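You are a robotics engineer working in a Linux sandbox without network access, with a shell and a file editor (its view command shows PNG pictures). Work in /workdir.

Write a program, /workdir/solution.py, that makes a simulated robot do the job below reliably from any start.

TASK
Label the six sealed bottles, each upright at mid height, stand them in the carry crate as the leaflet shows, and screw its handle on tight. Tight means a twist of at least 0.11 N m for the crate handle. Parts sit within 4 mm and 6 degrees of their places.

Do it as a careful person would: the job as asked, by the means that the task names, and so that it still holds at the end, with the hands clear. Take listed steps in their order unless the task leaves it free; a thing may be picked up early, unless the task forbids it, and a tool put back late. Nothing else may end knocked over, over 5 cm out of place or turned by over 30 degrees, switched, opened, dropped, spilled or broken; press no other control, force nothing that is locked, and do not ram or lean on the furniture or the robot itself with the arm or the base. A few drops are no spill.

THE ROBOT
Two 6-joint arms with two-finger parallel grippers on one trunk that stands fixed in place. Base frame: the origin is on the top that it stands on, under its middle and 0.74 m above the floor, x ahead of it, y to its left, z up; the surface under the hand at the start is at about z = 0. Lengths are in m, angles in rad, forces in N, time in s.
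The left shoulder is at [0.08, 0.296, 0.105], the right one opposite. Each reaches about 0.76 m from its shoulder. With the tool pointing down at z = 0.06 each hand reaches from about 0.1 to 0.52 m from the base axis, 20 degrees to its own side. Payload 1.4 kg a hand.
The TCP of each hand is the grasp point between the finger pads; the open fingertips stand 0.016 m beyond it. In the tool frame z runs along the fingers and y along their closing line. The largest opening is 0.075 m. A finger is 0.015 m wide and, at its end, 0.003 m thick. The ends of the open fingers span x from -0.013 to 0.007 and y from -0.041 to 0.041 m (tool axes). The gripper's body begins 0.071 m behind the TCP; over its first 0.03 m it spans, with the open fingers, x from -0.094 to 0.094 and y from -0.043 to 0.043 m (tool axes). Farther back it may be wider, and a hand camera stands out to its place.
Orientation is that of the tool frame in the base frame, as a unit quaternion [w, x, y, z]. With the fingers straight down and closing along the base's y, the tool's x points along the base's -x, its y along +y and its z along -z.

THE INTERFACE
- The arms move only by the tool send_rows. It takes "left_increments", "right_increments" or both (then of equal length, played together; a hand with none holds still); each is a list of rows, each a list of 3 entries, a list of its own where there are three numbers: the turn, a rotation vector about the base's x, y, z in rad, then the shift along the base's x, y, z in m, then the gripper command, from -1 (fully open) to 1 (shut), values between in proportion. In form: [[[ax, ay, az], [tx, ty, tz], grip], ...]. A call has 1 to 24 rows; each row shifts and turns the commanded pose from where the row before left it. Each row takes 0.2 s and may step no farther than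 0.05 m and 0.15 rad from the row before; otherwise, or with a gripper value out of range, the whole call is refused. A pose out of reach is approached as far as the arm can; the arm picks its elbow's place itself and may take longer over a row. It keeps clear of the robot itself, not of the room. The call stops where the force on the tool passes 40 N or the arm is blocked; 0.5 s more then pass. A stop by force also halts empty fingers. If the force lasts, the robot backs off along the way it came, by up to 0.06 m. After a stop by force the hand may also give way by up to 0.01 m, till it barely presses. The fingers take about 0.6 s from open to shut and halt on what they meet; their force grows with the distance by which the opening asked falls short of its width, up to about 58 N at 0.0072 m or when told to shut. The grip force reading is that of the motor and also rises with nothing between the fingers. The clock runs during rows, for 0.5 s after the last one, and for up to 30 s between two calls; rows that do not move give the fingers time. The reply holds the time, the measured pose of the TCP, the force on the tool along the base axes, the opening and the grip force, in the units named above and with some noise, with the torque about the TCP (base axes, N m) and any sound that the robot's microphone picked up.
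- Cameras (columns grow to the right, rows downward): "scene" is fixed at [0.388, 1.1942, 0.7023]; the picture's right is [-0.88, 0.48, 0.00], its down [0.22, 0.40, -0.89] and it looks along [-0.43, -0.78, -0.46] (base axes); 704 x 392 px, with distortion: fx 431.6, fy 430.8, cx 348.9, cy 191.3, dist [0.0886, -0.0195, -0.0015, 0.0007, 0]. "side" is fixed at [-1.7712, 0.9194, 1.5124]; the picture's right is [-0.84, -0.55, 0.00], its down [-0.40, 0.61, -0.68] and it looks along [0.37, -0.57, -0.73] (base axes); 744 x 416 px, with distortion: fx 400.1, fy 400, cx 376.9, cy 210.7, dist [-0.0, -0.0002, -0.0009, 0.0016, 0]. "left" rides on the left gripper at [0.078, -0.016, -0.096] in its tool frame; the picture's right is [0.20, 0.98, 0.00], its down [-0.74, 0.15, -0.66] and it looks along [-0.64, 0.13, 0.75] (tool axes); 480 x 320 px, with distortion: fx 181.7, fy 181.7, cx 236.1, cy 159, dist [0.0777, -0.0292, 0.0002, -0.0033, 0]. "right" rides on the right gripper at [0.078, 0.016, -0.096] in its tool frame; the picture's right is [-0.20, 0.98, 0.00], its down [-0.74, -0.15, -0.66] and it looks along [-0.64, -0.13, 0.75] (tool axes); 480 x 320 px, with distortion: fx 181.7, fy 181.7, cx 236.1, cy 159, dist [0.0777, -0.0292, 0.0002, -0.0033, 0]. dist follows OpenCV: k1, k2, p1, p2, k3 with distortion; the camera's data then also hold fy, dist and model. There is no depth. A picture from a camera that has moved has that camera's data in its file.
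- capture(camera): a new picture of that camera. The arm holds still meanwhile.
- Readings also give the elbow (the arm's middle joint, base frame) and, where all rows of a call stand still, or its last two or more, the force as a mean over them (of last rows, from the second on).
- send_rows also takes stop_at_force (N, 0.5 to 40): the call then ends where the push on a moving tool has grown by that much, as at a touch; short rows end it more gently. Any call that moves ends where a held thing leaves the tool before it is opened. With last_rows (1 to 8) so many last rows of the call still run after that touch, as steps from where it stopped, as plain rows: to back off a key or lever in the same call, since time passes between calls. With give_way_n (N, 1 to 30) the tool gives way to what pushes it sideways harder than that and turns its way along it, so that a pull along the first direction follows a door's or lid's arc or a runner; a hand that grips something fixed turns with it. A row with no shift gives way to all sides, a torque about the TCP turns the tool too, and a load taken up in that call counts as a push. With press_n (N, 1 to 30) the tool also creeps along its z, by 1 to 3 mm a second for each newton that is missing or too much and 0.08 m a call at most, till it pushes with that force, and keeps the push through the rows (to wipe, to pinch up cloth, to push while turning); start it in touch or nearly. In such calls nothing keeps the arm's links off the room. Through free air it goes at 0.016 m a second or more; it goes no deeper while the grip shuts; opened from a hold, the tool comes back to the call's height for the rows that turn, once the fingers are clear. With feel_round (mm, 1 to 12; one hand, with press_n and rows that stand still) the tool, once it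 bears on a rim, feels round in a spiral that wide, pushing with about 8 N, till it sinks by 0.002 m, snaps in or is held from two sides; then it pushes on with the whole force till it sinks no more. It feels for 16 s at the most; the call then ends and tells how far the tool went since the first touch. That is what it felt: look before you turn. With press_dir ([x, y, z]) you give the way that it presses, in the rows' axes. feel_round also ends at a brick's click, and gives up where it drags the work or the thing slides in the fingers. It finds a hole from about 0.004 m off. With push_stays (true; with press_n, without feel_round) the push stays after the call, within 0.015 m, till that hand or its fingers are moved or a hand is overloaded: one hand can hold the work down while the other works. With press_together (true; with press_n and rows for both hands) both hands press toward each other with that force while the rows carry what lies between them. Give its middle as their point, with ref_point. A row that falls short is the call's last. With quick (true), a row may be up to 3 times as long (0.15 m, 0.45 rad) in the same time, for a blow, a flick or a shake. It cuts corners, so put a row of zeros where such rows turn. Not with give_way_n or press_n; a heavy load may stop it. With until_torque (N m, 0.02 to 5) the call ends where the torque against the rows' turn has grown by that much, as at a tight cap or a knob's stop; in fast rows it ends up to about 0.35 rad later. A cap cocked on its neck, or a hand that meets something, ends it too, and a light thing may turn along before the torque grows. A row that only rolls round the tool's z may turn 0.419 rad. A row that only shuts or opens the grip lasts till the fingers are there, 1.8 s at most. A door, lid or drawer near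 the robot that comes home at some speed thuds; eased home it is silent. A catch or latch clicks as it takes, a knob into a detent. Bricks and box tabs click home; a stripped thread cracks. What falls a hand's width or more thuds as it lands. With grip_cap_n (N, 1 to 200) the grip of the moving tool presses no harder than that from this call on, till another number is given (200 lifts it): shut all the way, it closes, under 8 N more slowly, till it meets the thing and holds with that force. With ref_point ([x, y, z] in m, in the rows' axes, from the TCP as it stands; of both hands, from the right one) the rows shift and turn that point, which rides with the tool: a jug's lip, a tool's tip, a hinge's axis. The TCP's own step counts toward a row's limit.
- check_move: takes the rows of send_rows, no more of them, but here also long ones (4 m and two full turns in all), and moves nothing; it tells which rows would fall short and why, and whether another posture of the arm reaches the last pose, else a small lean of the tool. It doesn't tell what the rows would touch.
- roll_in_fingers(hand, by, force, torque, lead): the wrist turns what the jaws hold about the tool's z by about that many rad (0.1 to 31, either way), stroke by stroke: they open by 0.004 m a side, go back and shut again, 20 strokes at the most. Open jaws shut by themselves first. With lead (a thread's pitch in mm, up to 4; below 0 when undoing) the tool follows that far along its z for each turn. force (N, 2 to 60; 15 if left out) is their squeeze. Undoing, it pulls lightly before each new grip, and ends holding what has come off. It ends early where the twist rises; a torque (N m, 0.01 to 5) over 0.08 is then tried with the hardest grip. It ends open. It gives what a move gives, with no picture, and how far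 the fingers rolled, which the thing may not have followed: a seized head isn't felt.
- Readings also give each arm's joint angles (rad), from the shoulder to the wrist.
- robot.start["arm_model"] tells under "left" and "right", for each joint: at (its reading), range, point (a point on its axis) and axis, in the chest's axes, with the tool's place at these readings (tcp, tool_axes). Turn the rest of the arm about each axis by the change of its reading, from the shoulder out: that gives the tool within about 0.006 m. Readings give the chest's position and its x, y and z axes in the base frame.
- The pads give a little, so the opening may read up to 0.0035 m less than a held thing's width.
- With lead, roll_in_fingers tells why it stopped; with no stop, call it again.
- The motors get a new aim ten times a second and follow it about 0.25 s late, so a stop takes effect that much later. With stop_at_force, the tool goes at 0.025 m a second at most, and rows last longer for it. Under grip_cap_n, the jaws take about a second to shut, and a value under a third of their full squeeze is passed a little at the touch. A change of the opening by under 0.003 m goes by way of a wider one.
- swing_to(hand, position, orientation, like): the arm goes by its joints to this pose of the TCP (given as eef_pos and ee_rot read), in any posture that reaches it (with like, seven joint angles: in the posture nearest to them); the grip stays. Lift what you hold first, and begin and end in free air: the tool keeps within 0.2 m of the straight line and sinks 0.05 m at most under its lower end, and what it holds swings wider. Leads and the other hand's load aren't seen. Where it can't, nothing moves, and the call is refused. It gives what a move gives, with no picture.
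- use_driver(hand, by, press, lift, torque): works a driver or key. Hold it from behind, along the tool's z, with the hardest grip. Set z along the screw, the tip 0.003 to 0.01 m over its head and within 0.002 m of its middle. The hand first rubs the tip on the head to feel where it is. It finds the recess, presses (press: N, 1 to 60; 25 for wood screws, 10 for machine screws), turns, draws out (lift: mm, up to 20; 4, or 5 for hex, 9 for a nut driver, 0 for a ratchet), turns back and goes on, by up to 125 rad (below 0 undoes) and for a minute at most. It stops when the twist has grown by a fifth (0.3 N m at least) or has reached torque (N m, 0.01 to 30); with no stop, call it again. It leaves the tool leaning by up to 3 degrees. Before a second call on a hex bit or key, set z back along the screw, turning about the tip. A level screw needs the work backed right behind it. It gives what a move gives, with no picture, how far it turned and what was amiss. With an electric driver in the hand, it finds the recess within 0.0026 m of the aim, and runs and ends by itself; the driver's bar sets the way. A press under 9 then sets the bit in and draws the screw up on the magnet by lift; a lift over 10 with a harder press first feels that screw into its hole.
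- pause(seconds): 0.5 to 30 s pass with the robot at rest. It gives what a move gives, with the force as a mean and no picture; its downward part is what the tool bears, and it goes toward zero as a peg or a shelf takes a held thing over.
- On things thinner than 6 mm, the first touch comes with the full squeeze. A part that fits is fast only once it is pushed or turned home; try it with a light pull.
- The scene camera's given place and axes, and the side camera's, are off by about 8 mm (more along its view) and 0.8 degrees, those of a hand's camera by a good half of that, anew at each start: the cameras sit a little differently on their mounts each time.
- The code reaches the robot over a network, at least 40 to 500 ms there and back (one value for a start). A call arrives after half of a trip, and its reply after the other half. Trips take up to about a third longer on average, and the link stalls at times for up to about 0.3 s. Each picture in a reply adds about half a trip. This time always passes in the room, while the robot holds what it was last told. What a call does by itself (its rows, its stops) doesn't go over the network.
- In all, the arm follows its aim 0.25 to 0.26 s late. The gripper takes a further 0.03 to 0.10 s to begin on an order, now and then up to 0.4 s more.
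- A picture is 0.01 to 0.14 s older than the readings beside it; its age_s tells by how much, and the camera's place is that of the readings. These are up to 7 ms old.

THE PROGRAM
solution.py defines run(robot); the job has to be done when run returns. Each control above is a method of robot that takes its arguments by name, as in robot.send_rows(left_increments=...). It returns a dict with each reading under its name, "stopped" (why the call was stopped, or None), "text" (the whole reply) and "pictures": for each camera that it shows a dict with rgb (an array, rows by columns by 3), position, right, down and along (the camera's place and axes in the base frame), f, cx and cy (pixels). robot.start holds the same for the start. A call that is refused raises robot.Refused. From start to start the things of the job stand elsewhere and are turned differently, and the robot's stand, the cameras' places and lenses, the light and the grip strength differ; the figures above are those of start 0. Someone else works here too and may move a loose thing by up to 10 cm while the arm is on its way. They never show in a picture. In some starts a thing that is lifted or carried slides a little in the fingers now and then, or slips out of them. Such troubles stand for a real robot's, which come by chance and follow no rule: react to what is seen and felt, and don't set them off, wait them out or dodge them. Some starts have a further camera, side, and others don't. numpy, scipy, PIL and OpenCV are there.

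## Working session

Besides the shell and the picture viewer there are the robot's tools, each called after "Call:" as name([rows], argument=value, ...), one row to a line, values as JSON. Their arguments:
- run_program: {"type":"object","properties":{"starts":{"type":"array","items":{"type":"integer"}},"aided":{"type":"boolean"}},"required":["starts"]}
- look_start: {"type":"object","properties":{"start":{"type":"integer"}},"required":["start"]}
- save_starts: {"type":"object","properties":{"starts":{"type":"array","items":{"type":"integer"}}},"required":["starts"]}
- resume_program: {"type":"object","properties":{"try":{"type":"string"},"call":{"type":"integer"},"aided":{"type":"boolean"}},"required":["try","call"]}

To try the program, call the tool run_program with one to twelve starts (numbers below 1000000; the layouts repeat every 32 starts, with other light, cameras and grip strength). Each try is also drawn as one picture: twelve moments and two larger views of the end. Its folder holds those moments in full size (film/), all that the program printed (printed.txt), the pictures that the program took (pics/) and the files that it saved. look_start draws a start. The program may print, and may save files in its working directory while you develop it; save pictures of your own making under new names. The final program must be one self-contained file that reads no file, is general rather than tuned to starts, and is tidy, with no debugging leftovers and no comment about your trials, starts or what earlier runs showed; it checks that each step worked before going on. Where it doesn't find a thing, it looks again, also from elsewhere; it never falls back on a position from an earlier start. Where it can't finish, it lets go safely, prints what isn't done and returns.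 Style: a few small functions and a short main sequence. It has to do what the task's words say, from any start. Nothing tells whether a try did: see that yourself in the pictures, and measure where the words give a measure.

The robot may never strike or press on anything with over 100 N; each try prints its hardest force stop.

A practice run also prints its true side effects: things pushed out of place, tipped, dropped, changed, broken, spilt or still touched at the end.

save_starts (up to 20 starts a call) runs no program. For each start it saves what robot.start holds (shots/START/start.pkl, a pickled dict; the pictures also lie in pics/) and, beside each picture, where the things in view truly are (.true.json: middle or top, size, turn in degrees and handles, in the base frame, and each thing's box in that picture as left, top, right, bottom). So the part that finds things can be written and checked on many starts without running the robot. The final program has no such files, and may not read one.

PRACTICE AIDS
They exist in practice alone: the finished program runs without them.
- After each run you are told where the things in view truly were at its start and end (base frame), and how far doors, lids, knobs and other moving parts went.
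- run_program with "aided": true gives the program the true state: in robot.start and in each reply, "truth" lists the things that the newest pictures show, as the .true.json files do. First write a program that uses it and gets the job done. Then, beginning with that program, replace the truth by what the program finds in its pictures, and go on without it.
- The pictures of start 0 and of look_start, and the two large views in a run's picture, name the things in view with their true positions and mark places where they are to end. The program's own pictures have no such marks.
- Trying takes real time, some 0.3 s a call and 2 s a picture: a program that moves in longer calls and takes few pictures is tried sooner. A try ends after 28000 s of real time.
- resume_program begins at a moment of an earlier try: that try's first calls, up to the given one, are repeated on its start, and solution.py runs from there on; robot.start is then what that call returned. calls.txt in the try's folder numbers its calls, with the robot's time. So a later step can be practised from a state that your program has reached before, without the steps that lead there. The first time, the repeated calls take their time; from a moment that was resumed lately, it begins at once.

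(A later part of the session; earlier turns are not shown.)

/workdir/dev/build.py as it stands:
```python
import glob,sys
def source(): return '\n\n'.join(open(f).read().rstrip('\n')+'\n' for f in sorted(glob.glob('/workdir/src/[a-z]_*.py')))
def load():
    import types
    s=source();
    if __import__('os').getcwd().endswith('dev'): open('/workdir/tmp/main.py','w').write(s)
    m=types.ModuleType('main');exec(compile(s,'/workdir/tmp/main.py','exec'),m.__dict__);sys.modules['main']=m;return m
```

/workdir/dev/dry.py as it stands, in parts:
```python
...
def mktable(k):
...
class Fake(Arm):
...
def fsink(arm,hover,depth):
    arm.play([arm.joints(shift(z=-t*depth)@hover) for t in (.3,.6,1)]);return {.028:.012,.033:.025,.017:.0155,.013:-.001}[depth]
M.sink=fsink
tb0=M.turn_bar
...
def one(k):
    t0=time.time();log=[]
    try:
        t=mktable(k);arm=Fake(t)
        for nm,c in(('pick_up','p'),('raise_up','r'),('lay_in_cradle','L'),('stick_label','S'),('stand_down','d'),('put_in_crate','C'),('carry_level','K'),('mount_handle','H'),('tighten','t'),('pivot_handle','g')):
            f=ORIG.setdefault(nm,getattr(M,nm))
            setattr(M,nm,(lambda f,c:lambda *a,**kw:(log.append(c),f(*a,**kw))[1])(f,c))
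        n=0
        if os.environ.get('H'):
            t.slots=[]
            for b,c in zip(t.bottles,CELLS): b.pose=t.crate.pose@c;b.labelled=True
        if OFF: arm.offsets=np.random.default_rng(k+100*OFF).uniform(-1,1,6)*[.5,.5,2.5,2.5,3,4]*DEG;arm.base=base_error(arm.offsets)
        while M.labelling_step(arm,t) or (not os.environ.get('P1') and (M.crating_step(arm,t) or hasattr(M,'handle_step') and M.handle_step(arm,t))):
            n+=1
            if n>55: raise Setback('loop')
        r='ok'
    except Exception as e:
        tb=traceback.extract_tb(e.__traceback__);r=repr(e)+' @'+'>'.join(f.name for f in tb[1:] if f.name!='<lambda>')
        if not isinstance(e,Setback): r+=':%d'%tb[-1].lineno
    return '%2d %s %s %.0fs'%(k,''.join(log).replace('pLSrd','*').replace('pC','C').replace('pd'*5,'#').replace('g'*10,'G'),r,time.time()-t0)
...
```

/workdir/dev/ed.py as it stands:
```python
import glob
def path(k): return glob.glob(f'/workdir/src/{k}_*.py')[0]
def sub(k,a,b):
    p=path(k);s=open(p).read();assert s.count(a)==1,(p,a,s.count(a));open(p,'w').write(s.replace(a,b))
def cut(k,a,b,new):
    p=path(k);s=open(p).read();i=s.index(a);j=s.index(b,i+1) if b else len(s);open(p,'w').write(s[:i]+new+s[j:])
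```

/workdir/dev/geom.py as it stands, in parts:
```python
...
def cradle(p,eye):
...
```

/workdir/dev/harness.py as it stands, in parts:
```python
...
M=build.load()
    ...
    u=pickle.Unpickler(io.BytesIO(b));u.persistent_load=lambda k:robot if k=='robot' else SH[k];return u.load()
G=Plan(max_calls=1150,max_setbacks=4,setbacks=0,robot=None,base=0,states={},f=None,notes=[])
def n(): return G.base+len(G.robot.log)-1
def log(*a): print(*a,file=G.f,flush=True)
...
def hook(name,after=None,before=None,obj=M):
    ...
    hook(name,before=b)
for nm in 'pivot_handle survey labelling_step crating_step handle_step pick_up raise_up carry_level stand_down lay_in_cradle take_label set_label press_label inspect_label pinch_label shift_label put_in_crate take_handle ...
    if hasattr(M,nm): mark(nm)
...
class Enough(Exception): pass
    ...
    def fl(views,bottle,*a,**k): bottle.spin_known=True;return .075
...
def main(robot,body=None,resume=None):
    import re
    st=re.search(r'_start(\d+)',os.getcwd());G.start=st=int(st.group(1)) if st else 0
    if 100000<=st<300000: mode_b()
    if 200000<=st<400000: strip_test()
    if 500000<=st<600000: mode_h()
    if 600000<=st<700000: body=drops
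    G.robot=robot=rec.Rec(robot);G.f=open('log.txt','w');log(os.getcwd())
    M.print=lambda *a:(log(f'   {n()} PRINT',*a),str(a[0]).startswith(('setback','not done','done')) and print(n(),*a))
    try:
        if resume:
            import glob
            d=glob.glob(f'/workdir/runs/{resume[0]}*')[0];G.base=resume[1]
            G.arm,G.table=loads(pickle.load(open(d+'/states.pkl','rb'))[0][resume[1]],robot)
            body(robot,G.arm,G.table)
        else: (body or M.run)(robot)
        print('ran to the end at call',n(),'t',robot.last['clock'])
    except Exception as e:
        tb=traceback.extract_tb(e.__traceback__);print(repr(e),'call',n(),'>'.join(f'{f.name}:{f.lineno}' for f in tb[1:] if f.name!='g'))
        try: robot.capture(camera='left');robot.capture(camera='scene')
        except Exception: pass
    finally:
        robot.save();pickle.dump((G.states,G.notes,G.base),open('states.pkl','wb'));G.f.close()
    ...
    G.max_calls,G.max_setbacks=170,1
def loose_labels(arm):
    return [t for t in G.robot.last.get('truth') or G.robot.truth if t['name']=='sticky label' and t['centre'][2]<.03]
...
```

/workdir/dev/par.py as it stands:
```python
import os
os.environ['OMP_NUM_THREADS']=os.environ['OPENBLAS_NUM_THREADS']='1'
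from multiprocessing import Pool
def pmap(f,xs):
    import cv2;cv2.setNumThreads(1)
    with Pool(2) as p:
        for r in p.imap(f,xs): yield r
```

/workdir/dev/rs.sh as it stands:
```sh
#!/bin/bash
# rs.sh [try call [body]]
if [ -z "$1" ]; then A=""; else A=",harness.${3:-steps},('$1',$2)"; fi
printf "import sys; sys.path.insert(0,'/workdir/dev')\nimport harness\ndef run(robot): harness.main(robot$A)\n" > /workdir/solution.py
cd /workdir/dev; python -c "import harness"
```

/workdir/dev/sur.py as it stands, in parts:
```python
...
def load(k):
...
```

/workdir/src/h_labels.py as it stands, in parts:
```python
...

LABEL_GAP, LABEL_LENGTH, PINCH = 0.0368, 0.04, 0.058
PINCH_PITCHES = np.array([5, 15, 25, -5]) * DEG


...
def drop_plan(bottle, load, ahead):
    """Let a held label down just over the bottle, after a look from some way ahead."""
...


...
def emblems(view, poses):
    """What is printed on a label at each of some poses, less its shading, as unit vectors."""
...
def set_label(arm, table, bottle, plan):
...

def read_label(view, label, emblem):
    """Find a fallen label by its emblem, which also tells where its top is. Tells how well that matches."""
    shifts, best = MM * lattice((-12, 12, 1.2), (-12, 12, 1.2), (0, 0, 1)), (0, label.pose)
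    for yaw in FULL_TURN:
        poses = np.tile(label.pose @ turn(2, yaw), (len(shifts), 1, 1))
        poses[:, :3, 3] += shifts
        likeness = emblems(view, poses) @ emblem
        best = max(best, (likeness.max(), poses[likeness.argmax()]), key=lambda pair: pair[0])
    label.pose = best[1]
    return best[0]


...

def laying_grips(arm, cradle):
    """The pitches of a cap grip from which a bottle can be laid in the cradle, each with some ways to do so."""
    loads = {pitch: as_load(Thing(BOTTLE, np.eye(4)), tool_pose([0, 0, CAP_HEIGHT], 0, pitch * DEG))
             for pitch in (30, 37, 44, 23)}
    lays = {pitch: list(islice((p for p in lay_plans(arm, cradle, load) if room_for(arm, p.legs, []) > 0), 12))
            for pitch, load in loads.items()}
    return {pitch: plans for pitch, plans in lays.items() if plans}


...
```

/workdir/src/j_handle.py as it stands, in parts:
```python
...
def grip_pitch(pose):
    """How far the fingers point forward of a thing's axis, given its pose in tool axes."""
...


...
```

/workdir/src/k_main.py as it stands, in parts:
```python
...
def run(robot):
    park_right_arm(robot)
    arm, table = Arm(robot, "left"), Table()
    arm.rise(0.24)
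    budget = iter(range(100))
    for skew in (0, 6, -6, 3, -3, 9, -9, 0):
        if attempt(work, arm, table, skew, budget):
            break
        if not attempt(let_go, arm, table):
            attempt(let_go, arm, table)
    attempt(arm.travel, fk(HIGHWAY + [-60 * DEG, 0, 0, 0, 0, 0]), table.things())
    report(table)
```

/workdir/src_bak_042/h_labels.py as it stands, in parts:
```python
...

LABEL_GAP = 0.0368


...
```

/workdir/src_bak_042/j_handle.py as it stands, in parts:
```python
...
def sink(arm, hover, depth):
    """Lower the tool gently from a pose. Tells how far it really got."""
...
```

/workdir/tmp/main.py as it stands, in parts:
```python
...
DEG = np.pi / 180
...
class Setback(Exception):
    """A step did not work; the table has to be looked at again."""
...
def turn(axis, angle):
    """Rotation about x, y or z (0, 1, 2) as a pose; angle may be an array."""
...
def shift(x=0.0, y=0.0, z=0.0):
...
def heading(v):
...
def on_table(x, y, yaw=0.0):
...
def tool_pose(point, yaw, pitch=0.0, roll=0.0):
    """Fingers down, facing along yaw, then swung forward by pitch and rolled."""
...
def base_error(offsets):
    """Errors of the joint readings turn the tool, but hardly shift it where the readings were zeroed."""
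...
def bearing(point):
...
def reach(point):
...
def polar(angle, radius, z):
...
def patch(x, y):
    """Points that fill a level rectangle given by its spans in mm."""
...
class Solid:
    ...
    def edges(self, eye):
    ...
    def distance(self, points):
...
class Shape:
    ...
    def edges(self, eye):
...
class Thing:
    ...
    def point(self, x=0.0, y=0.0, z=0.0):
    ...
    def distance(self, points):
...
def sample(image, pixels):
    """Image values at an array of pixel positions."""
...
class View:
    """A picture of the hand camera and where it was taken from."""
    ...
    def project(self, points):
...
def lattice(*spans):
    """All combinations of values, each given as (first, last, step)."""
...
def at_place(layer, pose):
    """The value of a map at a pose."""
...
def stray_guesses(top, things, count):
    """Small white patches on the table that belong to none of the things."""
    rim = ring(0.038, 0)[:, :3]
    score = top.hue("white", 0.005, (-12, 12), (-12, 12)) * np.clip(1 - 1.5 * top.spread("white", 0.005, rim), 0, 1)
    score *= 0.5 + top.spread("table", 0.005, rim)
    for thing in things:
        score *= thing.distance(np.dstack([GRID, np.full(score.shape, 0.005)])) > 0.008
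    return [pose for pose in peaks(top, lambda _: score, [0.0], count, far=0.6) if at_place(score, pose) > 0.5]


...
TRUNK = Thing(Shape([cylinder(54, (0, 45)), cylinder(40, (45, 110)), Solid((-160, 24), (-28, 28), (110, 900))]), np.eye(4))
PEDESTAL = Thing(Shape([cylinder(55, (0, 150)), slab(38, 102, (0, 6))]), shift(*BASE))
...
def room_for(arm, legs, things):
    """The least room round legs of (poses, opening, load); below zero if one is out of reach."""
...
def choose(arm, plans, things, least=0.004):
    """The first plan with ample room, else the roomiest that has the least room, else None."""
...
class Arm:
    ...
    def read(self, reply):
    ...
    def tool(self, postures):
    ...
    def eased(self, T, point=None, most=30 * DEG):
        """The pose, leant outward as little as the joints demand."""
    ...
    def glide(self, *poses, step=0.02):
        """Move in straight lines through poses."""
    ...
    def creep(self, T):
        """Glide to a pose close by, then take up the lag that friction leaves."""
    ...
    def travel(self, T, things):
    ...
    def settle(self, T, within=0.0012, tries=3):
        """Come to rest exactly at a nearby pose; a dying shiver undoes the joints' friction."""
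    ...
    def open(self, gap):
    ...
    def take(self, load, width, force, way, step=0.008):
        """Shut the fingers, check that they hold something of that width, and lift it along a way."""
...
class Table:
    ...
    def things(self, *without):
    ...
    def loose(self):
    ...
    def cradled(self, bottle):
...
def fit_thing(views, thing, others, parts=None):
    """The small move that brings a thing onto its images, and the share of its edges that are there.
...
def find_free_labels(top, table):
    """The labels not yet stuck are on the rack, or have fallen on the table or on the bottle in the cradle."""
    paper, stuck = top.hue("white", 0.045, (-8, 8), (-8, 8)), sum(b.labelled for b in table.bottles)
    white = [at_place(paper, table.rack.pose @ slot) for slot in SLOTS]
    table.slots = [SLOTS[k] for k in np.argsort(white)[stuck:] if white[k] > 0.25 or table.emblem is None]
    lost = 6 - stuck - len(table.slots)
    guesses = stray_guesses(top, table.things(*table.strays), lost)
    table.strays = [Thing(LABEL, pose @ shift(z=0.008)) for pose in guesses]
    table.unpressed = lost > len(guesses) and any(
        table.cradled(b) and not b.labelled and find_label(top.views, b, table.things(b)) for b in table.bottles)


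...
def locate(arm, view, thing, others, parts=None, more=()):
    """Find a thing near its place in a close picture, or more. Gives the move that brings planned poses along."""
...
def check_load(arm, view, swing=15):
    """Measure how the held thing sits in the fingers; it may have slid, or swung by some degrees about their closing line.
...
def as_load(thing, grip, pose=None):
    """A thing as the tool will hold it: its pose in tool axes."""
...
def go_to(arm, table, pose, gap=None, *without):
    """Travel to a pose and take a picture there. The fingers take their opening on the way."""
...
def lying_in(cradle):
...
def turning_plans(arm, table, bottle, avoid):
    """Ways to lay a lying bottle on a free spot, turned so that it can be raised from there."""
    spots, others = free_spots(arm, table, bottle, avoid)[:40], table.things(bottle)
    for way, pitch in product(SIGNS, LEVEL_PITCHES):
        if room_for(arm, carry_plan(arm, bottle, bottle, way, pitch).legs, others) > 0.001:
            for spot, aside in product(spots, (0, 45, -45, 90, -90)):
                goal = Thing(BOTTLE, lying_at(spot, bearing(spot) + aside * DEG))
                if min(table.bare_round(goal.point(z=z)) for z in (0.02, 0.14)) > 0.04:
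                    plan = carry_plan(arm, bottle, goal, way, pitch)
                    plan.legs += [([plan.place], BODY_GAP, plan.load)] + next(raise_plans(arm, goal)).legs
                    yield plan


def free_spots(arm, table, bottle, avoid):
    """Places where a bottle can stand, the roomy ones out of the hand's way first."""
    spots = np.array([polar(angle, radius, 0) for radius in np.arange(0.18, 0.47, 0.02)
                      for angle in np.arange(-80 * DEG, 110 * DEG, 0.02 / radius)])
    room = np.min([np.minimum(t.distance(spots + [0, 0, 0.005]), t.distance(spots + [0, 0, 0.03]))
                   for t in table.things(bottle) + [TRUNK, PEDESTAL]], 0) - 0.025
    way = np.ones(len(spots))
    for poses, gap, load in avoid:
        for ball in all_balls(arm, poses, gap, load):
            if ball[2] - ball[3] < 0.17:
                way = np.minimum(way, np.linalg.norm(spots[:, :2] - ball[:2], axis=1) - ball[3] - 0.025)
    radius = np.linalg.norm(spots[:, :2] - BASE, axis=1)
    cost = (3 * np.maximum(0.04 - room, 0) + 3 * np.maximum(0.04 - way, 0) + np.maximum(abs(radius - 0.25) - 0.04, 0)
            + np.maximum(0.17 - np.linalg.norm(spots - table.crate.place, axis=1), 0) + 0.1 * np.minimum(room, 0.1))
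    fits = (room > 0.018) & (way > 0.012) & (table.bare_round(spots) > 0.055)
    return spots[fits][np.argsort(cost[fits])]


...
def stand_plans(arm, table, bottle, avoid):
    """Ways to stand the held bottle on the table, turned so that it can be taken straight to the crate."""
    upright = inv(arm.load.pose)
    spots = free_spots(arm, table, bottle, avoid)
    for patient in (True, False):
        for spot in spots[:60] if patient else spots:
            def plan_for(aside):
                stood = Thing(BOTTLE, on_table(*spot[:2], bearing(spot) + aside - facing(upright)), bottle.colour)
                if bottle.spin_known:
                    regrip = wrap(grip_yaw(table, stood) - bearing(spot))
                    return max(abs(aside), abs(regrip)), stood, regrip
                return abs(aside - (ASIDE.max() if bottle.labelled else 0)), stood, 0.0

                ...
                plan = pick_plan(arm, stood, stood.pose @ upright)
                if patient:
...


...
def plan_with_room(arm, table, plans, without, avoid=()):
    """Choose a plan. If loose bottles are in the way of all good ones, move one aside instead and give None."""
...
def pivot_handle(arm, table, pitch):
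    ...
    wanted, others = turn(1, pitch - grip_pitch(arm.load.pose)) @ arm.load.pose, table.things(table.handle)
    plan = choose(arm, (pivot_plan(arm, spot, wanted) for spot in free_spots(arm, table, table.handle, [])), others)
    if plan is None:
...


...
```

View /workdir/tmp/a.png

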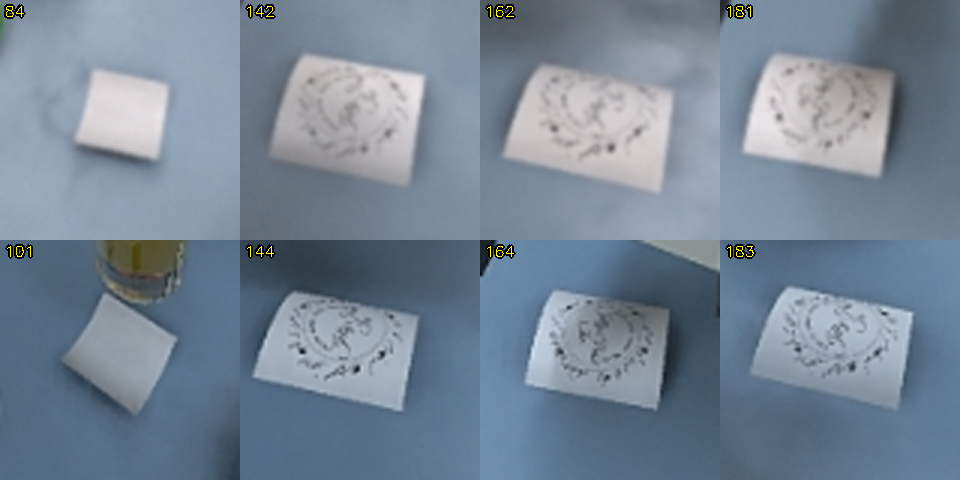

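```bash
cd /workdir; cat > /tmp/e1.py <<'E'
from ed import *
sub('d','at_place(score, pose) > 0.5]','at_place(score, pose) > 0.8]')
sub('f','white[k] > 0.25 or','white[k] > 0.62 or')
sub('k','iter(range(100))','iter(range(130))')
cut('h','def read_label(view','def laying_grips','')
sub('h','LABEL_GAP, LABEL_LENGTH, PINCH = 0.0368, 0.04, 0.058\nPINCH_PITCHES = np.array([5, 15, 25, -5]) * DEG\n','LABEL_GAP = 0.0368\n')
s=open(path('h')).read();i=s.index('def laying_grips');tail=s[i:];open(path('h'),'w').write(s[:i].rstrip('\n')+'\n')
open('/workdir/src/h_zfallen.py','w').write('''# ----------------------------------------------------------- fallen labels

LABEL_LENGTH, PINCH = 0.04, 0.058
PINCH_PITCHES = np.array([5, 15, 25, -5]) * DEG
# Pitches of the hand as it takes a label that lies glue up, and as it lets go of it.
TURNOVERS = np.array([[42, -78], [-38, 82], [34, -82], [-30, 86]]) * DEG


def fallen(spot, yaw, glue_down=True):
    """A label that lies on the table."""
    return Thing(LABEL, on_table(*spot[:2], yaw) @ (shift(z=0.008) if glue_down else shift(z=0.0005) @ turn(1, np.pi)))


def fit_fallen(view, spot, glue_down):
    """The pose of a label near a spot that fits the picture's edges best."""
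    fits = [(*fit_thing([view], label, []), label) for label in (fallen(spot, yaw, glue_down) for yaw in HALF_TURN[::3])]
    move, _, label = max(fits, key=lambda fit: fit[1])
    return move @ label.pose


def read_label(view, near, emblem):
    """Find how a fallen label lies. Its emblem tells where its top is; if none shows, the glue is up."""
    steps = MM * lattice((-60, 60, 4), (-60, 60, 4), (0, 0, 1))
    paper = sample(view.hues["white"] * view.clear, view.project(near + steps[:, None] + patch((-16, 16), (-16, 16)))).mean(1)
    if paper.max() < 0.6:
        raise Setback("a fallen label is out of sight")
    spot = near + steps[np.argmax(paper - 3 * np.linalg.norm(steps, axis=1))]
    pose = fit_fallen(view, spot, True)
    poses = np.array([pose @ on_table(x * MM, y * MM, yaw * DEG) for x, y, yaw in lattice((-3, 3, 0.6), (-3, 3, 0.6), (0, 270, 90))])
    likeness = emblems(view, poses) @ emblem
    glue_down = likeness.max() > 0.35
    pose = poses[likeness.argmax()] if glue_down else fit_fallen(view, spot, False)
    return fallen(pose[:3, 3], heading(pose[:3, 1]) - np.pi / 2, glue_down)


def inspect_label(arm, table, label, bench):
    poses = (arm.eased(tool_pose(label.place + [0, 0, height], bearing(label.place) + aside, 10 * DEG))
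             for height in (0.06, 0.09) for aside in ASIDE)
    plan = plan_with_room(arm, table, (Plan(pose=T, legs=[([T], OPEN, None)]) for T in poses), [label], bench)
    if plan:
        label.pose, label.confirmed = read_label(go_to(arm, table, plan.pose, OPEN), label.place, table.emblem).pose, True


def pinch_plan(arm, label, half_turns, pitch):
    """With the fingertips just clear of the table: by its arched ends if the glue is down, else by its raised edges."""
    yaw = heading(label.pose[:3, 1]) + half_turns * np.pi - np.pi / 2 * label.upright
    height = 0.0025 + 0.004 * np.cos(pitch) + 0.007 * abs(np.sin(pitch))
    grip = tool_pose([*label.place[:2], height], yaw, pitch) @ shift(z=-0.012)
    ready = arm.eased(shift(z=0.05) @ grip)
    return Plan(label=label, ready=ready, grip=grip, load=as_load(label, grip), legs=[([ready, grip], PINCH, None)])


def pinch_label(arm, table, plan):
    label = plan.label
    move = locate(arm, go_to(arm, table, plan.ready, PINCH), label, table.things(label))
    hover = shift(z=0.012) @ move @ plan.grip
    arm.settle(hover)
    depth = arm.sink(hover, 0.022)
    arm.settle(hover)
    arm.creep(shift(z=0.0025 - depth) @ hover)
    arm.take(plan.load, LABEL_LENGTH if label.upright else LABEL_GAP, 5, [hover, arm.eased(move @ plan.ready)], 0.005)
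    table.strays.remove(label)


def onward_picks(arm, label, bottle):
    """The pinches with which a label can go onto a lying bottle or, if its glue is up, be turned over."""
    if label.upright:
        picks = (pinch_plan(arm, label, 1, pitch) for pitch in PINCH_PITCHES)
        return (pick for pick in picks if room_for(arm, drop_plan(bottle, pick.load, 0).legs, []) > 0)
    return (pinch_plan(arm, label, half_turns, pitch) for pitch, _ in TURNOVERS for half_turns in (0, 1))


def shifting_plans(arm, table, label, bottle):
    """Ways to lay a fallen label on a free spot, turned so that it can be taken onward from there."""
    fixed = table.things(label, *table.loose())
    picks = (pinch_plan(arm, label, half_turns, pitch) for pitch in PINCH_PITCHES for half_turns in (0, 1))
    picks = [pick for pick in picks if room_for(arm, pick.legs, fixed) > -0.004]
    for spot, aside in product(free_spots(arm, table, label, [])[:60:3], (95, -95, 0, 180)):
        goal = fallen(spot, bearing(spot) + aside * DEG, label.upright)
        onward = choose(arm, onward_picks(arm, goal, bottle), fixed + [bottle])
        for pick in picks if onward else ():
            place = goal.pose @ inv(pick.load.pose)
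            hover = arm.eased(shift(z=0.05) @ place)
            yield Plan(pick=pick, goal=goal, place=place, hover=hover, legs=pick.legs + onward.legs + [([hover, place], PINCH, None)])


def shift_label(arm, table, plan):
    pinch_label(arm, table, plan.pick)
    slip = check_load(arm, go_to(arm, table, plan.hover))
    arm.settle(shift(z=0.006) @ plan.place @ slip, 0.002)
    arm.open(PINCH)
    plan.goal.confirmed = True
    table.strays.append(plan.goal)
    arm.glide(plan.hover, step=0.012)


def turnover_plans(arm, table, pick):
    """Places to let go of a label with the hand swung so far that it falls on its other side."""
    first = grip_pitch(inv(pick.grip))
    last = TURNOVERS[abs(abs(TURNOVERS[:, 0]) - abs(first)).argmin(), 1]
    for spot, aside in product(free_spots(arm, table, pick.label, [])[:90:3], (90, -90, 60, -60, 110, -110, 0)):
        pose = tool_pose(spot + [0, 0, 0.083 + 0.1 * (abs(last) - 78 * DEG)], bearing(spot) + aside * DEG, last)
        yield Plan(spot=spot, pose=pose, legs=[([pose], PINCH, None)])


def carry_onward(arm, table, pick, bottle, bench):
    label = pick.label
    plans, without = ([drop_plan(bottle, pick.load, 0)], [bottle, table.cradle]) if label.upright else (turnover_plans(arm, table, pick), [label])
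    plan = plan_with_room(arm, table, plans, without, bench + pick.legs)
    if plan:
        pinch_label(arm, table, pick)
        if label.upright:
            set_label(arm, table, bottle, plan)
        else:
            arm.travel(plan.pose, table.things())
            arm.open(PINCH)
            table.strays.append(fallen(plan.spot, 0))


def stray_step(arm, table, bottle, bench):
    """Do the next piece of getting a fallen label onto the bottle in the cradle. Tells whether there was one."""
    label, lying = table.strays[0], bottle or lying_in(table.cradle)
    if not label.confirmed:
        inspect_label(arm, table, label, bench)
        return True
    pick = choose(arm, onward_picks(arm, label, lying), table.things(label) + [lying])
    if pick is None:
        plan = plan_with_room(arm, table, shifting_plans(arm, table, label, lying), [label], bench)
        if plan:
            shift_label(arm, table, plan)
    elif bottle or not label.upright:
        carry_onward(arm, table, pick, bottle, bench)
    else:
        return False
    return True
''')
open('/workdir/src/h_zsteps.py','w').write('# --------------------------------------------------------------- labelling\n\n'+tail)
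sub('f','table.strays = [Thing(LABEL, pose @ shift(z=0.008)) for pose in guesses]','table.strays = [fallen(pose[:3, 3], 0) for pose in guesses]')
E
cd dev; PYTHONPATH=. python /tmp/e1.py; cd ../src; mv k_main.py m_main.py; mv j_handle.py l_handle.py; mv i_crate.py k_crate.py; mv h_zsteps.py j_steps.py; mv h_zfallen.py i_fallen.py; ls; cd ..
cat > /tmp/l4.py <<'E'
from show import *
for s,calls in ((600002,(84,142,162,181)),(600021,(101,144,164,183))):
    C,F,st=fits(40,s);off,mount,gain,emb,_,T=pickle.load(open(f'/workdir/tmp/stray{s}.pkl','rb'))
    for n in calls:
        v=View(C[n]['pic'],C[n]['gap'],gain);v.place(base_error(off)@fk(v.q+off),mount)
        t=min(T,key=lambda t:np.linalg.norm((v.tool[:3,3]-t['centre'])[:2]))
        t0=time.time();lab=read_label(v,np.array([t['centre'][0]+.024,t['centre'][1]-.015,.008]),emb)
        pose=fit_fallen(v,lab.place,True)
        poses = np.array([pose @ on_table(x * MM, y * MM, yaw * DEG) for x, y, yaw in lattice((-3, 3, 0.6), (-3, 3, 0.6), (0, 270, 90))])
        print(s,n,t['tilt'],lab.upright,'yaw %.0f/%.0f'%(heading(lab.pose[:3,0])/DEG,t['yaw']),1000*(lab.place-t['centre'])[:2],(emblems(v,poses)@emb).reshape(-1,4).max(0),'%.1fs'%(time.time()-t0),
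          np.array([fit_thing([v],fallen(lab.place,(t['yaw']+d)*DEG,False),[])[1] for d in (0,90)]))
E
PYTHONPATH=$PYTHONPATH:dev python /tmp/l4.py
```

```text
a_base.py
b_shapes.py
c_vision.py
d_search.py
e_motion.py
f_survey.py
g_bottles.py
h_labels.py
i_fallen.py
j_steps.py
k_crate.py
l_handle.py
m_main.py
600002 84 180 False yaw -76/-76 [-2.6  -2.31] [0.3  0.26 0.29 0.27] 1.4s [0.78 0.32]
600002 142 0 True yaw -148/-149 [-0.38 -2.22] [0.21 0.2  0.73 0.17] 1.0s [0.4  0.35]
600002 162 0 True yaw -27/-27 [ 2.02 -1.08] [0.16 0.17 0.66 0.15] 1.0s [0.4  0.32]
600002 181 0 True yaw -94/-95 [-4.89  3.48] [0.2  0.19 0.83 0.21] 1.0s [0.5  0.27]
600021 101 180 False yaw -178/2 [ 1.92 -0.14] [0.26 0.24 0.26 0.24] 1.4s [0.82 0.38]
600021 144 0 True yaw -15/-14 [5.84 3.19] [0.14 0.18 0.6  0.15] 0.9s [0.55 0.37]
600021 164 0 True yaw -73/-73 [-1.77  6.19] [0.17 0.18 0.75 0.17] 0.9s [0.62 0.32]
600021 183 0 True yaw -170/-170 [-6.4  -2.15] [0.17 0.16 0.64 0.16] 0.9s [0.63 0.28]
```

```bash
cd /workdir; cat > /tmp/e1.py <<'E'
from ed import *
sub('i','likeness.max() > 0.35','likeness.max() > 0.45')
cut('i','def turnover_plans',None,'''def turnover_plans(arm, table, pick):
    """Places to let go of a label with the hand swung so far that it falls on its other side."""
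    last = pick.pitch - np.sign(pick.pitch) * TURNOVER
    for spot, aside in product(free_spots(arm, table, pick.label, [])[:90:3], (90, -90, 60, -60, 110, -110, 0)):
        pose = tool_pose(spot + [0, 0, 0.105 * (abs(last) - 32 * DEG)], bearing(spot) + aside * DEG, last)
        yield Plan(spot=spot, pose=pose, legs=[([pose], PINCH, None)])


def turn_over(arm, table, pick, bench):
    plan = plan_with_room(arm, table, turnover_plans(arm, table, pick), [pick.label], bench + pick.legs)
    if plan:
        pinch_label(arm, table, pick)
        arm.travel(plan.pose, table.things())
        arm.open(PINCH)
        table.strays.append(fallen(plan.spot, 0))


def stray_step(arm, table, bottle, bench):
    """Do the next piece of getting a fallen label onto the bottle in the cradle. Tells whether there was one."""
    label, lying = table.strays[0], bottle or lying_in(table.cradle)
    if not label.confirmed:
        inspect_label(arm, table, label, bench)
        return True
    pick = choose(arm, onward_picks(arm, label, lying), table.things(label) + [lying])
    if pick is None:
        plan = plan_with_room(arm, table, shifting_plans(arm, table, label, lying), [label], bench)
        if plan:
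            shift_label(arm, table, plan)
    elif not label.upright:
        turn_over(arm, table, pick, bench)
    elif bottle:
        plan = plan_with_room(arm, table, [drop_plan(bottle, pick.load, 0)], [bottle, table.cradle], bench + pick.legs)
        if plan:
            pinch_label(arm, table, pick)
            set_label(arm, table, bottle, plan)
    else:
        return False
    return True
''')
cut('i','# Pitches of the hand as it takes','def fallen','TURNOVER = 120 * DEG\n\n\n')
sub('i','for pitch, _ in TURNOVERS for half_turns in (0, 1))','for pitch in np.array([43, -38, 35, -32]) * DEG for half_turns in (0, 1))')
sub('i','return Plan(label=label, ready=ready, grip=grip, load','return Plan(label=label, pitch=pitch, ready=ready, grip=grip, load')
s=open('dry.py').read()
s=s.replace("{.028:.012,","{.022:.0145,.028:.012,").replace("M.sink=fsink","""Fake.sink=fsink
M.emblems=lambda *a:[1]
def rl(view,near,emblem):
    r=STRAY['rng'];STRAY['n']+=1;return fallen(near,r.uniform(-3,3),STRAY['n']>1 or os.environ['STRAY']=='down')
M.read_label=rl;STRAY={}""").replace("('stick_label','S')","('set_label','S'),('inspect_label','i'),('shift_label','s'),('turn_over','o')")
s=s.replace("            n+=1\n            if n>55","""            n+=1
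            if os.environ.get('STRAY') and not STRAY.get(k) and len(t.slots)==int(os.environ.get('LEFT',5)) and any(t.cradled(b) and not b.labelled for b in t.bottles) and not t.unpressed:
                STRAY.update({k:1,'rng':np.random.default_rng(k),'n':0});t.slots.pop();t.strays=[fallen(t.cradle.point(.012,(-.067,.067)[k%2]),0)]
            if os.environ.get('STRAY') and STRAY.get(k) and not t.strays and t.unpressed: break
            if n>75""")
open('dry.py','w').write(s)
E
cd dev; PYTHONPATH=. python /tmp/e1.py; time STRAY=up P1=1 python dry.py 0 2 3 5 8 9 12 15 19 23 26 31
```

```text
 0 *pLioisS ok 4s
 2 *pLird#############pdpdpdpd Setback('loop') @ 70s
 3 *pLi Setback('a place is out of reach') @labelling_step>label_cradled>stray_step>plan_with_room 2s
 5 *pLi Setback('a place is out of reach') @labelling_step>label_cradled>stray_step>plan_with_room 2s
 8 KSrdpLioiS ok 2s
 9 *pLirdso Setback('a place is out of reach') @labelling_step>stray_step>turn_over>plan_with_room 5s
12 *pLio Setback('a place is out of reach') @labelling_step>label_cradled>stray_step>turn_over>plan_with_room 2s
15 *pLiso Setback('out of reach [-1.54  0.71  1.58  1.53  1.56  0.06]') @labelling_step>label_cradled>stray_step>turn_over>pinch_label>settle>play 3s
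19 pdpdKSrdpLirdsopdopdoipLS ok 12s
23 *pLi Setback('a place is out of reach') @labelling_step>label_cradled>stray_step>plan_with_room 2s
26 *pLirdsopdopdopdopdoipLS ok 10s
31 KSrdrdpLi Setback('a place is out of reach') @labelling_step>label_cradled>stray_step>plan_with_room 3s
real	1m10.410s
user	1m52.494s
sys	0m0.057s
```

```bash
cd /workdir/dev; cat > /tmp/l5.py <<'E'
import dry
from dry import *
arm=Fake(None);A=np.arange(-180,180,15)
print(' '*12,''.join('%4d'%a for a in A))
for p,z in ((43,.012),(-38,.012),(-77,.083),(82,.092),(70,.07),(-70,.07)):
    for r in (.16,.2,.25,.3,.35,.4,.45):
        row=''
        for a in A:
            T=tool_pose(polar(0,r,z),a*DEG,p*DEG);R=room_for(arm,[([T],PINCH,None)],[])
            row+='   .' if R==-1 else '%4d'%min(99,1000*R)
        print('%4d %.2f   '%(p,r),row)
E
PYTHONPATH=. python /tmp/l5.py
```

```text
Traceback (most recent call last):
  File "/tmp/l5.py", line 1, in <module>
    import dry
  File "/workdir/dev/dry.py", line 2, in <module>
    from dv import *
  File "/workdir/dev/dv.py", line 1, in <module>
    import build;M=build.load()
                   ~~~~~~~~~~^^
  File "/workdir/dev/build.py", line 7, in load
    m=types.ModuleType('main');exec(compile(s,'/workdir/tmp/main.py','exec'),m.__dict__);sys.modules['main']=m;return m
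                               ~~~~^^^^^^^^^^^^^^^^^^^^^^^^^^^^^^^^^^^^^^^^^^^^^^^^^^^^^
  File "/workdir/tmp/main.py", line 9, in <module>
    import cv2
ModuleNotFoundError: No module named 'cv2'
```

```bash
cd /workdir/dev; PYTHONPATH=$PYTHONPATH:. python /tmp/l5.py
```

```text
             -180-165-150-135-120-105 -90 -75 -60 -45 -30 -15   0  15  30  45  60  75  90 105 120 135 150 165
  43 0.16       .   .   .   .   .   .   .  44  28   9  -9 -40 -41 -11   9  28  38  44   .   .   .   .   .   .
  43 0.20       .   .   .   .   .   .   .  84  65  42  18  -4  -4  17  41  64  77  84   .   .   .   .   .   .
  43 0.25       .   .   .   .   .   .  99  99  99  89  63  44  44  62  89  99  99  99  99   .   .   .   .   .
  43 0.30       .   .   .   .   .   .  99  99  99  99  99  94  94  99  99  99  99  99  99   .   .   .   .   .
  43 0.35       .   .   .   .   .   .  99  99  99  99  99  99  99  99  99  99  99  99  99   .   .   .   .   .
  43 0.40       .   .   .   .   .   .  99  99  99  99  99  99  99  99  99  99  99  99  99   .   .   .   .   .
  43 0.45       .   .   .   .   .   .  99  99  99  99  99  99  99  99  99  99  99  99  99   .   .   .   .   .
 -38 0.16       .   . -16   7  25  44  55  60  54  50  45  44  47  54  64  73  70  68  55  44  25   7 -16   .
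 -38 0.20       .   .   .  41  63  83  94  93  80  70  64  63  66  73  84  96  99  99  94  83  63  41   .   .
 -38 0.25       .   .   .  86  99  99  99  99  99  92  80   .   .   .  98  99  99  99  99  99  99  86   .   .
 -38 0.30       .   .   .  99  99  99  99  99  99   .   .   .   .   .   .   .  99  99  99  99  99  99   .   .
 -38 0.35       .   .   .   .  99  99  99  99   .   .   .   .   .   .   .   .   .  99  99  99  99   .   .   .
 -38 0.40       .   .   .   .  99  99  99  99   .   .   .   .   .   .   .   .   .  99  99  99  99   .   .   .
 -38 0.45       .   .   .   .  99  99  99   .   .   .   .   .   .   .   .   .   .   .  99  99  99   .   .   .
 -77 0.16       .   .  -7  11  20  22   .   .   .   .   .   .   .   .   .   .   .   .   .  45  29  11  -7   .
 -77 0.20       .   .   .  47  48  49   .   .   .   .   .   .   .   .   .   .   .   .   .  76  67  47   .   .
 -77 0.25       .   .   .  92  89  73   .   .   .   .   .   .   .   .   .   .   .   .   .  99  99  92   .   .
 -77 0.30       .   .   .   .  99  99   .   .   .   .   .   .   .   .   .   .   .   .   .  99  99   .   .   .
 -77 0.35       .   .   .   .  99  99   .   .   .   .   .   .   .   .   .   .   .   .   .  99  99   .   .   .
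 -77 0.40       .   .   .   .  99  99   .   .   .   .   .   .   .   .   .   .   .   .   .  99  99   .   .   .
 -77 0.45       .   .   .   .   .  99   .   .   .   .   .   .   .   .   .   .   .   .   .  99   .   .   .   .
  82 0.16       .   .   .   .   .   .   .   .   .   .   .   .   .   .   .   .   .   .   .   .   .   .   .   .
  82 0.20       .   .   .   .   .   .   .   .   .   .  22   .   .   .  22   .   .   .   .   .   .   .   .   .
  82 0.25       .   .   .   .   .   .   .   .   .  95   .   .   .   .   .  95   .   .   .   .   .   .   .   .
  82 0.30       .   .   .   .   .   .   .   .  99  99  99   .   .   .  99  99  99   .   .   .   .   .   .   .
  82 0.35       .   .   .   .   .   .   .   .  99  99  99  99  99  99  99  99  99   .   .   .   .   .   .   .
  82 0.40       .   .   .   .   .   .   .   .  99  99  99  99  99  99  99  99  99   .   .   .   .   .   .   .
  82 0.45       .   .   .   .   .   .   .   .  99  99  99  99  99  99  99  99  99   .   .   .   .   .   .   .
  70 0.16       .   .   .   .   .   .   .   .   .   .  -8 -36   . -24  -2   .   .   .   .   .   .   .   .   .
  70 0.20       .   .   .   .   .   .   .   .   .  44  21   .   .   .  29  56   .   .   .   .   .   .   .   .
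  70 0.25       .   .   .   .   .   .   .   .  99  93  67   .   .   .  75  99  99   .   .   .   .   .   .   .
  70 0.30       .   .   .   .   .   .   .   .  99  99  99  99  99  99  99  99  99   .   .   .   .   .   .   .
  70 0.35       .   .   .   .   .   .   .  99  99  99  99  99  99  99  99  99  99  99   .   .   .   .   .   .
  70 0.40       .   .   .   .   .   .   .  99  99  99  99  99  99  99  99  99  99  99   .   .   .   .   .   .
  70 0.45       .   .   .   .   .   .   .  99  99  99  99  99  99  99  99  99  99  99   .   .   .   .   .   .
 -70 0.16       .   . -10  10  29  33  34   .   .   .   .   .   .   .   .   .   .   .  60  45  29  10 -10   .
 -70 0.20       .   .   .  44  63  61   .   .   .   .   .   .   .   .   .   .   .   .   .  83  66  44   .   .
 -70 0.25       .   .   .  91  99  92   .   .   .   .   .   .   .   .   .   .   .   .   .  99  99  91   .   .
 -70 0.30       .   .   .   .  99  99   .   .   .   .   .   .   .   .   .   .   .   .   .  99  99   .   .   .
 -70 0.35       .   .   .   .  99  99   .   .   .   .   .   .   .   .   .   .   .   .   .  99  99   .   .   .
 -70 0.40       .   .   .   .  99  99   .   .   .   .   .   .   .   .   .   .   .   .   .  99  99   .   .   .
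 -70 0.45       .   .   .   .  99  99   .   .   .   .   .   .   .   .   .   .   .   .   .  99  99   .   .   .
```

```bash
cd /workdir/dev; cat > /tmp/e1.py <<'E'
from ed import *
sub('i','(90, -90, 60, -60, 110, -110, 0)','(112, -112, 128, -128, 50, -50, 30, -30, 0)')
E
PYTHONPATH=. python /tmp/e1.py; cat > /tmp/l5.py <<'E'
import dry
from dry import *
for k in (2,3,5,15,23,31):
    t=mktable(k);arm=Fake(t);l=fallen(t.cradle.point(.012,(-.067,.067)[k%2]),0,False)
    print(k,l.place,'r %.2f'%reach(l.place),'crate %.3f rack %.3f stand %.3f'%tuple(x.distance(l.place+[0,0,.005]) for x in (t.crate,t.rack,t.stand)),len(free_spots(arm,t,l,[])))
    for yaw in (0,45,90,135):
        l=fallen(l.place,yaw*DEG,False);fixed=t.things(*t.loose())
        print('   ',yaw,[int(1000*room_for(arm,pinch_plan(arm,l,h,p).legs,fixed)) for p in PINCH_PITCHES for h in (0,1)])
E
PYTHONPATH=$PYTHONPATH:. python /tmp/l5.py
```

```text
2 [0.19 0.38 0.  ] r 0.15 crate 0.174 rack 0.166 stand 0.295 135
    0 [-2, -4, -2, -1000, -2, -1000, -2, -4]
    45 [4, 3, 4, 4, -1000, 5, 4, 2]
    90 [-1000, 0, -1000, -5, -1000, -6, -1000, 5]
    135 [-1000, -2, -1000, -14, -1000, -21, -1000, 0]
3 [0.32 0.38 0.  ] r 0.27 crate -0.003 rack 0.113 stand 0.217 107
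    0 [-21, -21, -23, -23, -25, -1000, -22, -22]
    45 [-21, -21, -1000, -23, -1000, -25, -20, -22]
    90 [-1000, -12, -1000, -10, -1000, -8, -1000, -14]
    135 [-1000, -21, -1000, -23, -1000, -21, -1000, -22]
5 [0.32 0.18 0.  ] r 0.29 crate 0.006 rack 0.122 stand 0.211 123
    0 [-21, -21, -1000, -23, -1000, -25, -22, -22]
    45 [-1000, -21, -1000, -23, -1000, -21, -1000, -22]
    90 [-1000, -19, -1000, -15, -1000, -10, -1000, -22]
    135 [-21, -21, -21, -23, -1000, -25, -20, -22]
15 [0.27 0.23 0.  ] r 0.22 crate -0.005 rack 0.121 stand 0.197 80
    0 [-21, -21, -21, -23, -1000, -25, -20, -22]
    45 [-1000, -16, -1000, -13, -1000, -8, -1000, -20]
    90 [-1000, -19, -1000, -15, -1000, -11, -1000, -22]
    135 [-21, -21, -1000, -23, -1000, -25, -20, -22]
23 [0.27 0.03 0.  ] r 0.34 crate -0.005 rack 0.135 stand 0.209 81
    0 [-1000, -21, -1000, -23, -1000, -24, -1000, -22]
    45 [-1000, -8, -1000, -5, -1000, -2, -1000, -10]
    90 [-1000, -21, -1000, -22, -1000, -19, -1000, -22]
    135 [-21, -21, -23, -23, -25, -25, -22, -22]
31 [0.22 0.18 0.  ] r 0.20 crate 0.006 rack 0.108 stand 0.209 34
    0 [-1000, -21, -1000, -23, -1000, -25, -22, -22]
    45 [-1000, -21, -1000, -23, -1000, -23, -1000, -22]
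    90 [-1000, -15, -1000, -11, -1000, -6, -1000, -19]
    135 [-21, -21, -21, -23, -21, -23, -20, -22]
```

```bash
cd /workdir/dev; cat > /tmp/e1.py <<'E'
from ed import *
sub('i','''    ready = arm.eased(shift(z=0.05) @ grip)
    return Plan(label=label, pitch=pitch, ready=ready, grip=grip, load=as_load(label, grip), legs=[([ready, grip], PINCH, None)])''','''    ready, hover = arm.eased(shift(z=0.05) @ grip), shift(z=0.012) @ grip
    return Plan(label=label, pitch=pitch, ready=ready, hover=hover, load=as_load(label, grip),
                legs=[([ready, hover, grip], PINCH, None)])''')
sub('i','hover = shift(z=0.012) @ move @ plan.grip','hover = move @ plan.hover')
s=open('dry.py').read()
s=s.replace("t.cradle.point(.012,(-.067,.067)[k%2])","t.cradle.point(.012,-.075) if t.cradle.place[0]>.22 else t.cradle.point(.125,-.02)").replace("if n>75","if n>(30 if os.environ.get('STRAY') else 75)")
open('dry.py','w').write(s)
E
PYTHONPATH=. python /tmp/e1.py; time STRAY=up P1=1 python dry.py 0 2 3 5 7 8 9 12 15 19 23 26 31
```

```text
 0 *pLi Setback('a place is out of reach') @labelling_step>label_cradled>stray_step>plan_with_room 2s
 2 *pLird####pdpdpdpd Setback('loop') @ 22s
 3 *pLisoiS ok 4s
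 5 *pLioipdS ok 2s
 7 *pLi Setback('a place is out of reach') @labelling_step>label_cradled>stray_step>plan_with_room 2s
 8 KSrdpLioiS ok 1s
 9 *pLioiS ok 1s
12 *pLioisS ok 2s
15 *pLi Setback('a place is out of reach') @labelling_step>label_cradled>stray_step>plan_with_room 2s
19 pdpdKSrdpLi Setback('a place is out of reach') @labelling_step>label_cradled>stray_step>plan_with_room 3s
23 *pLirdsoipdspLS ok 7s
26 *pLirdsoipLS ok 6s
31 KSrdrdpLi Setback('a place is out of reach') @labelling_step>label_cradled>stray_step>plan_with_room 2s
real	0m29.039s
user	0m57.303s
sys	0m0.047s
```

```bash
cd /workdir/dev; cat > /tmp/e1.py <<'E'
from ed import *
sub('g','''def free_spots(arm, table, bottle, avoid):
    """Places where a bottle can stand, the roomy ones out of the hand's way first."""''','''def free_spots(arm, table, without, avoid=()):
    """Places where a bottle can stand once some things are gone, the roomy ones out of the hand's way first."""''')
sub('g','for t in table.things(bottle) + [TRUNK, PEDESTAL]','for t in table.things(*without) + [TRUNK, PEDESTAL]')
sub('g','free_spots(arm, table, bottle, avoid)[:40]','free_spots(arm, table, [bottle], avoid)[:40]')
sub('g','spots = free_spots(arm, table, bottle, avoid)\n','spots = free_spots(arm, table, [bottle], avoid)\n')
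sub('l','free_spots(arm, table, table.handle, [])','free_spots(arm, table, [table.handle])')
sub('i','free_spots(arm, table, label, [])[:60:3]','free_spots(arm, table, [label, *table.loose()])[:150:5]')
sub('i','free_spots(arm, table, pick.label, [])[:90:3]','free_spots(arm, table, [pick.label, *table.loose()])[:200:4]')
s=open('harness.py').read()
s=s.replace("    if 600000<=st<700000: body=drops\n","    if 700000<=st: forced(st//100000)\n")
s=s[:s.index('def loose_labels')]+'''def forced(kind):
    sl,ls=M.set_label,M.labelling_step;G.forced=None
    def set_label(arm,table,bottle,plan):
        if G.forced or len(table.slots)>0: return sl(arm,table,bottle,plan)
        G.forced=n()
        if kind==8: M.go_to(arm,table,plan.hover);arm.settle(shift(z=.012)@plan.drop)
        else:
            P=turnover_plans(arm,table,Plan(pitch=36*DEG,label=None)) if kind==7 else (Plan(pose=T,legs=[([T],.05,None)]) for T in (tool_pose(s+[0,0,.06],bearing(s)+80*DEG,0) for s in free_spots(arm,table,[])))
            arm.travel(choose(arm,(p for p in P if room_for(arm,[([shift(*p.pose[:2,3],.03)@tool_pose([0,0,0],0)],.05,None)],table.things())>.005),table.things(),-1).pose,table.things())
        arm.open(.05);G.setbacks-=1;raise Setback('forced drop')
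    def labelling_step(arm,table):
        if G.forced and not all(b.labelled for b in table.bottles) and (n()>G.forced+230 or G.setbacks>G.s0+1):
            log('CHEAT');table.strays=[];table.unpressed=False;G.setbacks=G.s0;fl=M.find_label
            for b in table.bottles: b.labelled=b.spin_known=True
            def find_label(v,b,*a): r=fl(v,b,*a);b.spin_known=True;return r or .075
            M.find_label=find_label
        if not G.forced: G.s0=G.setbacks
        return ls(arm,table)
    M.set_label,M.labelling_step=set_label,labelling_step
def near_labels(p): return [(t['centre'],t['tilt'],t['yaw']) for t in G.robot.truth or [] if t['name']=='sticky label' and np.linalg.norm((t['centre']-p)[:2])<.09]
hook('read_label',lambda r,view,near,e:log(f'   {n()} read',1000*r.place,r.upright,heading(r.pose[:3,0])/DEG,near_labels(near)))
hook('find_free_labels',lambda r,top,t:log('   slots',len(t.slots),'strays',[1000*l.place for l in t.strays],t.unpressed))
hook('press_label',lambda r,arm,table,b,*a:log('   pressed',near_labels(b.middle)[:2]))
'''
s=s.replace("inspect_label pinch_label shift_label","inspect_label pinch_label shift_label turn_over").replace('max_calls=1150','max_calls=1080')
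open('harness.py','w').write(s)
E
PYTHONPATH=. python /tmp/e1.py; time STRAY=up P1=1 python dry.py 2 8 9 23; time python dry.py 0 15 19 31; bash rs.sh
```

```text
 2 *pLird####pdpdpdpd Setback('loop') @ 30s
 8 KSrdpLioiS ok 1s
 9 *pLioisS ok 3s
23 *pLirdsoipdpdpdpdspLS ok 13s
 0 ******CCCCCCgHtttttttt ok 6s
15 ******CCCCCCHtttttttt ok 6s
19 pdpdKSrd*****CCCCCCHtttttttt ok 7s
31 KSrdrd****pd*CCCCCCHtttttttt ok 13s
real	0m30.546s
user	0m47.754s
sys	0m0.075s

real	0m19.584s
user	0m32.437s
sys	0m0.055s
```

```bash
cd /workdir/dev; cat > /tmp/l5.py <<'E'
import dry
from dry import *
mb=M.move_bottle;N=[0]
def move_bottle(arm,t,bs,avoid=()):
    N[0]+=1
    if N[0]>6: raise Setback('x')
    p=[b.place.copy() for b in bs];r=mb(arm,t,bs,avoid);print(sys._getframe(2).f_code.co_name,p,'->',[b.place for b in bs],[round(room_for(arm,avoid[:3],[b]),3) for b in bs],avoid[2][0][0][:3,3]);return r
M.move_bottle=move_bottle
print(one(2))
E
STRAY=up P1=1 PYTHONPATH=$PYTHONPATH:. python /tmp/l5.py
```

```text
stray_step [array([0.25, 0.46, 0.04]), array([0.15, 0.5 , 0.  ]), array([0.38, 0.59, 0.  ]), array([0.21, 0.74, 0.  ]), array([0.33, 0.68, 0.  ]), array([0.45, 0.7 , 0.  ])] -> [array([0.05, 0.54, 0.  ]), array([0.15, 0.5 , 0.  ]), array([0.38, 0.59, 0.  ]), array([0.21, 0.74, 0.  ]), array([0.33, 0.68, 0.  ]), array([0.45, 0.7 , 0.  ])] [np.float64(-0.001), np.float64(-0.039), np.float64(-0.001), np.float64(-0.001), np.float64(-0.001), np.float64(-0.001)] [0.19 0.53 0.07]
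stray_step [array([0.05, 0.54, 0.  ]), array([0.15, 0.5 , 0.  ]), array([0.38, 0.59, 0.  ]), array([0.21, 0.74, 0.  ]), array([0.33, 0.68, 0.  ]), array([0.45, 0.7 , 0.  ])] -> [array([0.05, 0.54, 0.  ]), array([0.15, 0.5 , 0.  ]), array([0.38, 0.59, 0.  ]), array([0.21, 0.74, 0.  ]), array([0.33, 0.68, 0.  ]), array([0.45, 0.7 , 0.  ])] [np.float64(-0.001), np.float64(-0.039), np.float64(-0.001), np.float64(-0.001), np.float64(-0.001), np.float64(-0.001)] [0.19 0.53 0.07]
stray_step [array([0.05, 0.54, 0.  ]), array([0.15, 0.5 , 0.  ]), array([0.38, 0.59, 0.  ]), array([0.21, 0.74, 0.  ]), array([0.33, 0.68, 0.  ]), array([0.45, 0.7 , 0.  ])] -> [array([0.05, 0.54, 0.  ]), array([0.15, 0.5 , 0.  ]), array([0.38, 0.59, 0.  ]), array([0.21, 0.74, 0.  ]), array([0.33, 0.68, 0.  ]), array([0.45, 0.7 , 0.  ])] [np.float64(-0.001), np.float64(-0.039), np.float64(-0.001), np.float64(-0.001), np.float64(-0.001), np.float64(-0.001)] [0.19 0.53 0.07]
stray_step [array([0.05, 0.54, 0.  ]), array([0.15, 0.5 , 0.  ]), array([0.38, 0.59, 0.  ]), array([0.21, 0.74, 0.  ]), array([0.33, 0.68, 0.  ]), array([0.45, 0.7 , 0.  ])] -> [array([0.05, 0.54, 0.  ]), array([0.15, 0.5 , 0.  ]), array([0.38, 0.59, 0.  ]), array([0.21, 0.74, 0.  ]), array([0.33, 0.68, 0.  ]), array([0.45, 0.7 , 0.  ])] [np.float64(-0.001), np.float64(-0.039), np.float64(-0.001), np.float64(-0.001), np.float64(-0.001), np.float64(-0.001)] [0.19 0.53 0.07]
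stray_step [array([0.05, 0.54, 0.  ]), array([0.15, 0.5 , 0.  ]), array([0.38, 0.59, 0.  ]), array([0.21, 0.74, 0.  ]), array([0.33, 0.68, 0.  ]), array([0.45, 0.7 , 0.  ])] -> [array([0.05, 0.54, 0.  ]), array([0.15, 0.5 , 0.  ]), array([0.38, 0.59, 0.  ]), array([0.21, 0.74, 0.  ]), array([0.33, 0.68, 0.  ]), array([0.45, 0.7 , 0.  ])] [np.float64(-0.001), np.float64(-0.039), np.float64(-0.001), np.float64(-0.001), np.float64(-0.001), np.float64(-0.001)] [0.19 0.53 0.07]
stray_step [array([0.05, 0.54, 0.  ]), array([0.15, 0.5 , 0.  ]), array([0.38, 0.59, 0.  ]), array([0.21, 0.74, 0.  ]), array([0.33, 0.68, 0.  ]), array([0.45, 0.7 , 0.  ])] -> [array([0.05, 0.54, 0.  ]), array([0.15, 0.5 , 0.  ]), array([0.38, 0.59, 0.  ]), array([0.21, 0.74, 0.  ]), array([0.33, 0.68, 0.  ]), array([0.45, 0.7 , 0.  ])] [np.float64(-0.001), np.float64(-0.039), np.float64(-0.001), np.float64(-0.001), np.float64(-0.001), np.float64(-0.001)] [0.19 0.53 0.07]
 2 *pLird# Setback('x') @labelling_step>stray_step>plan_with_room>move_bottle 12s
```

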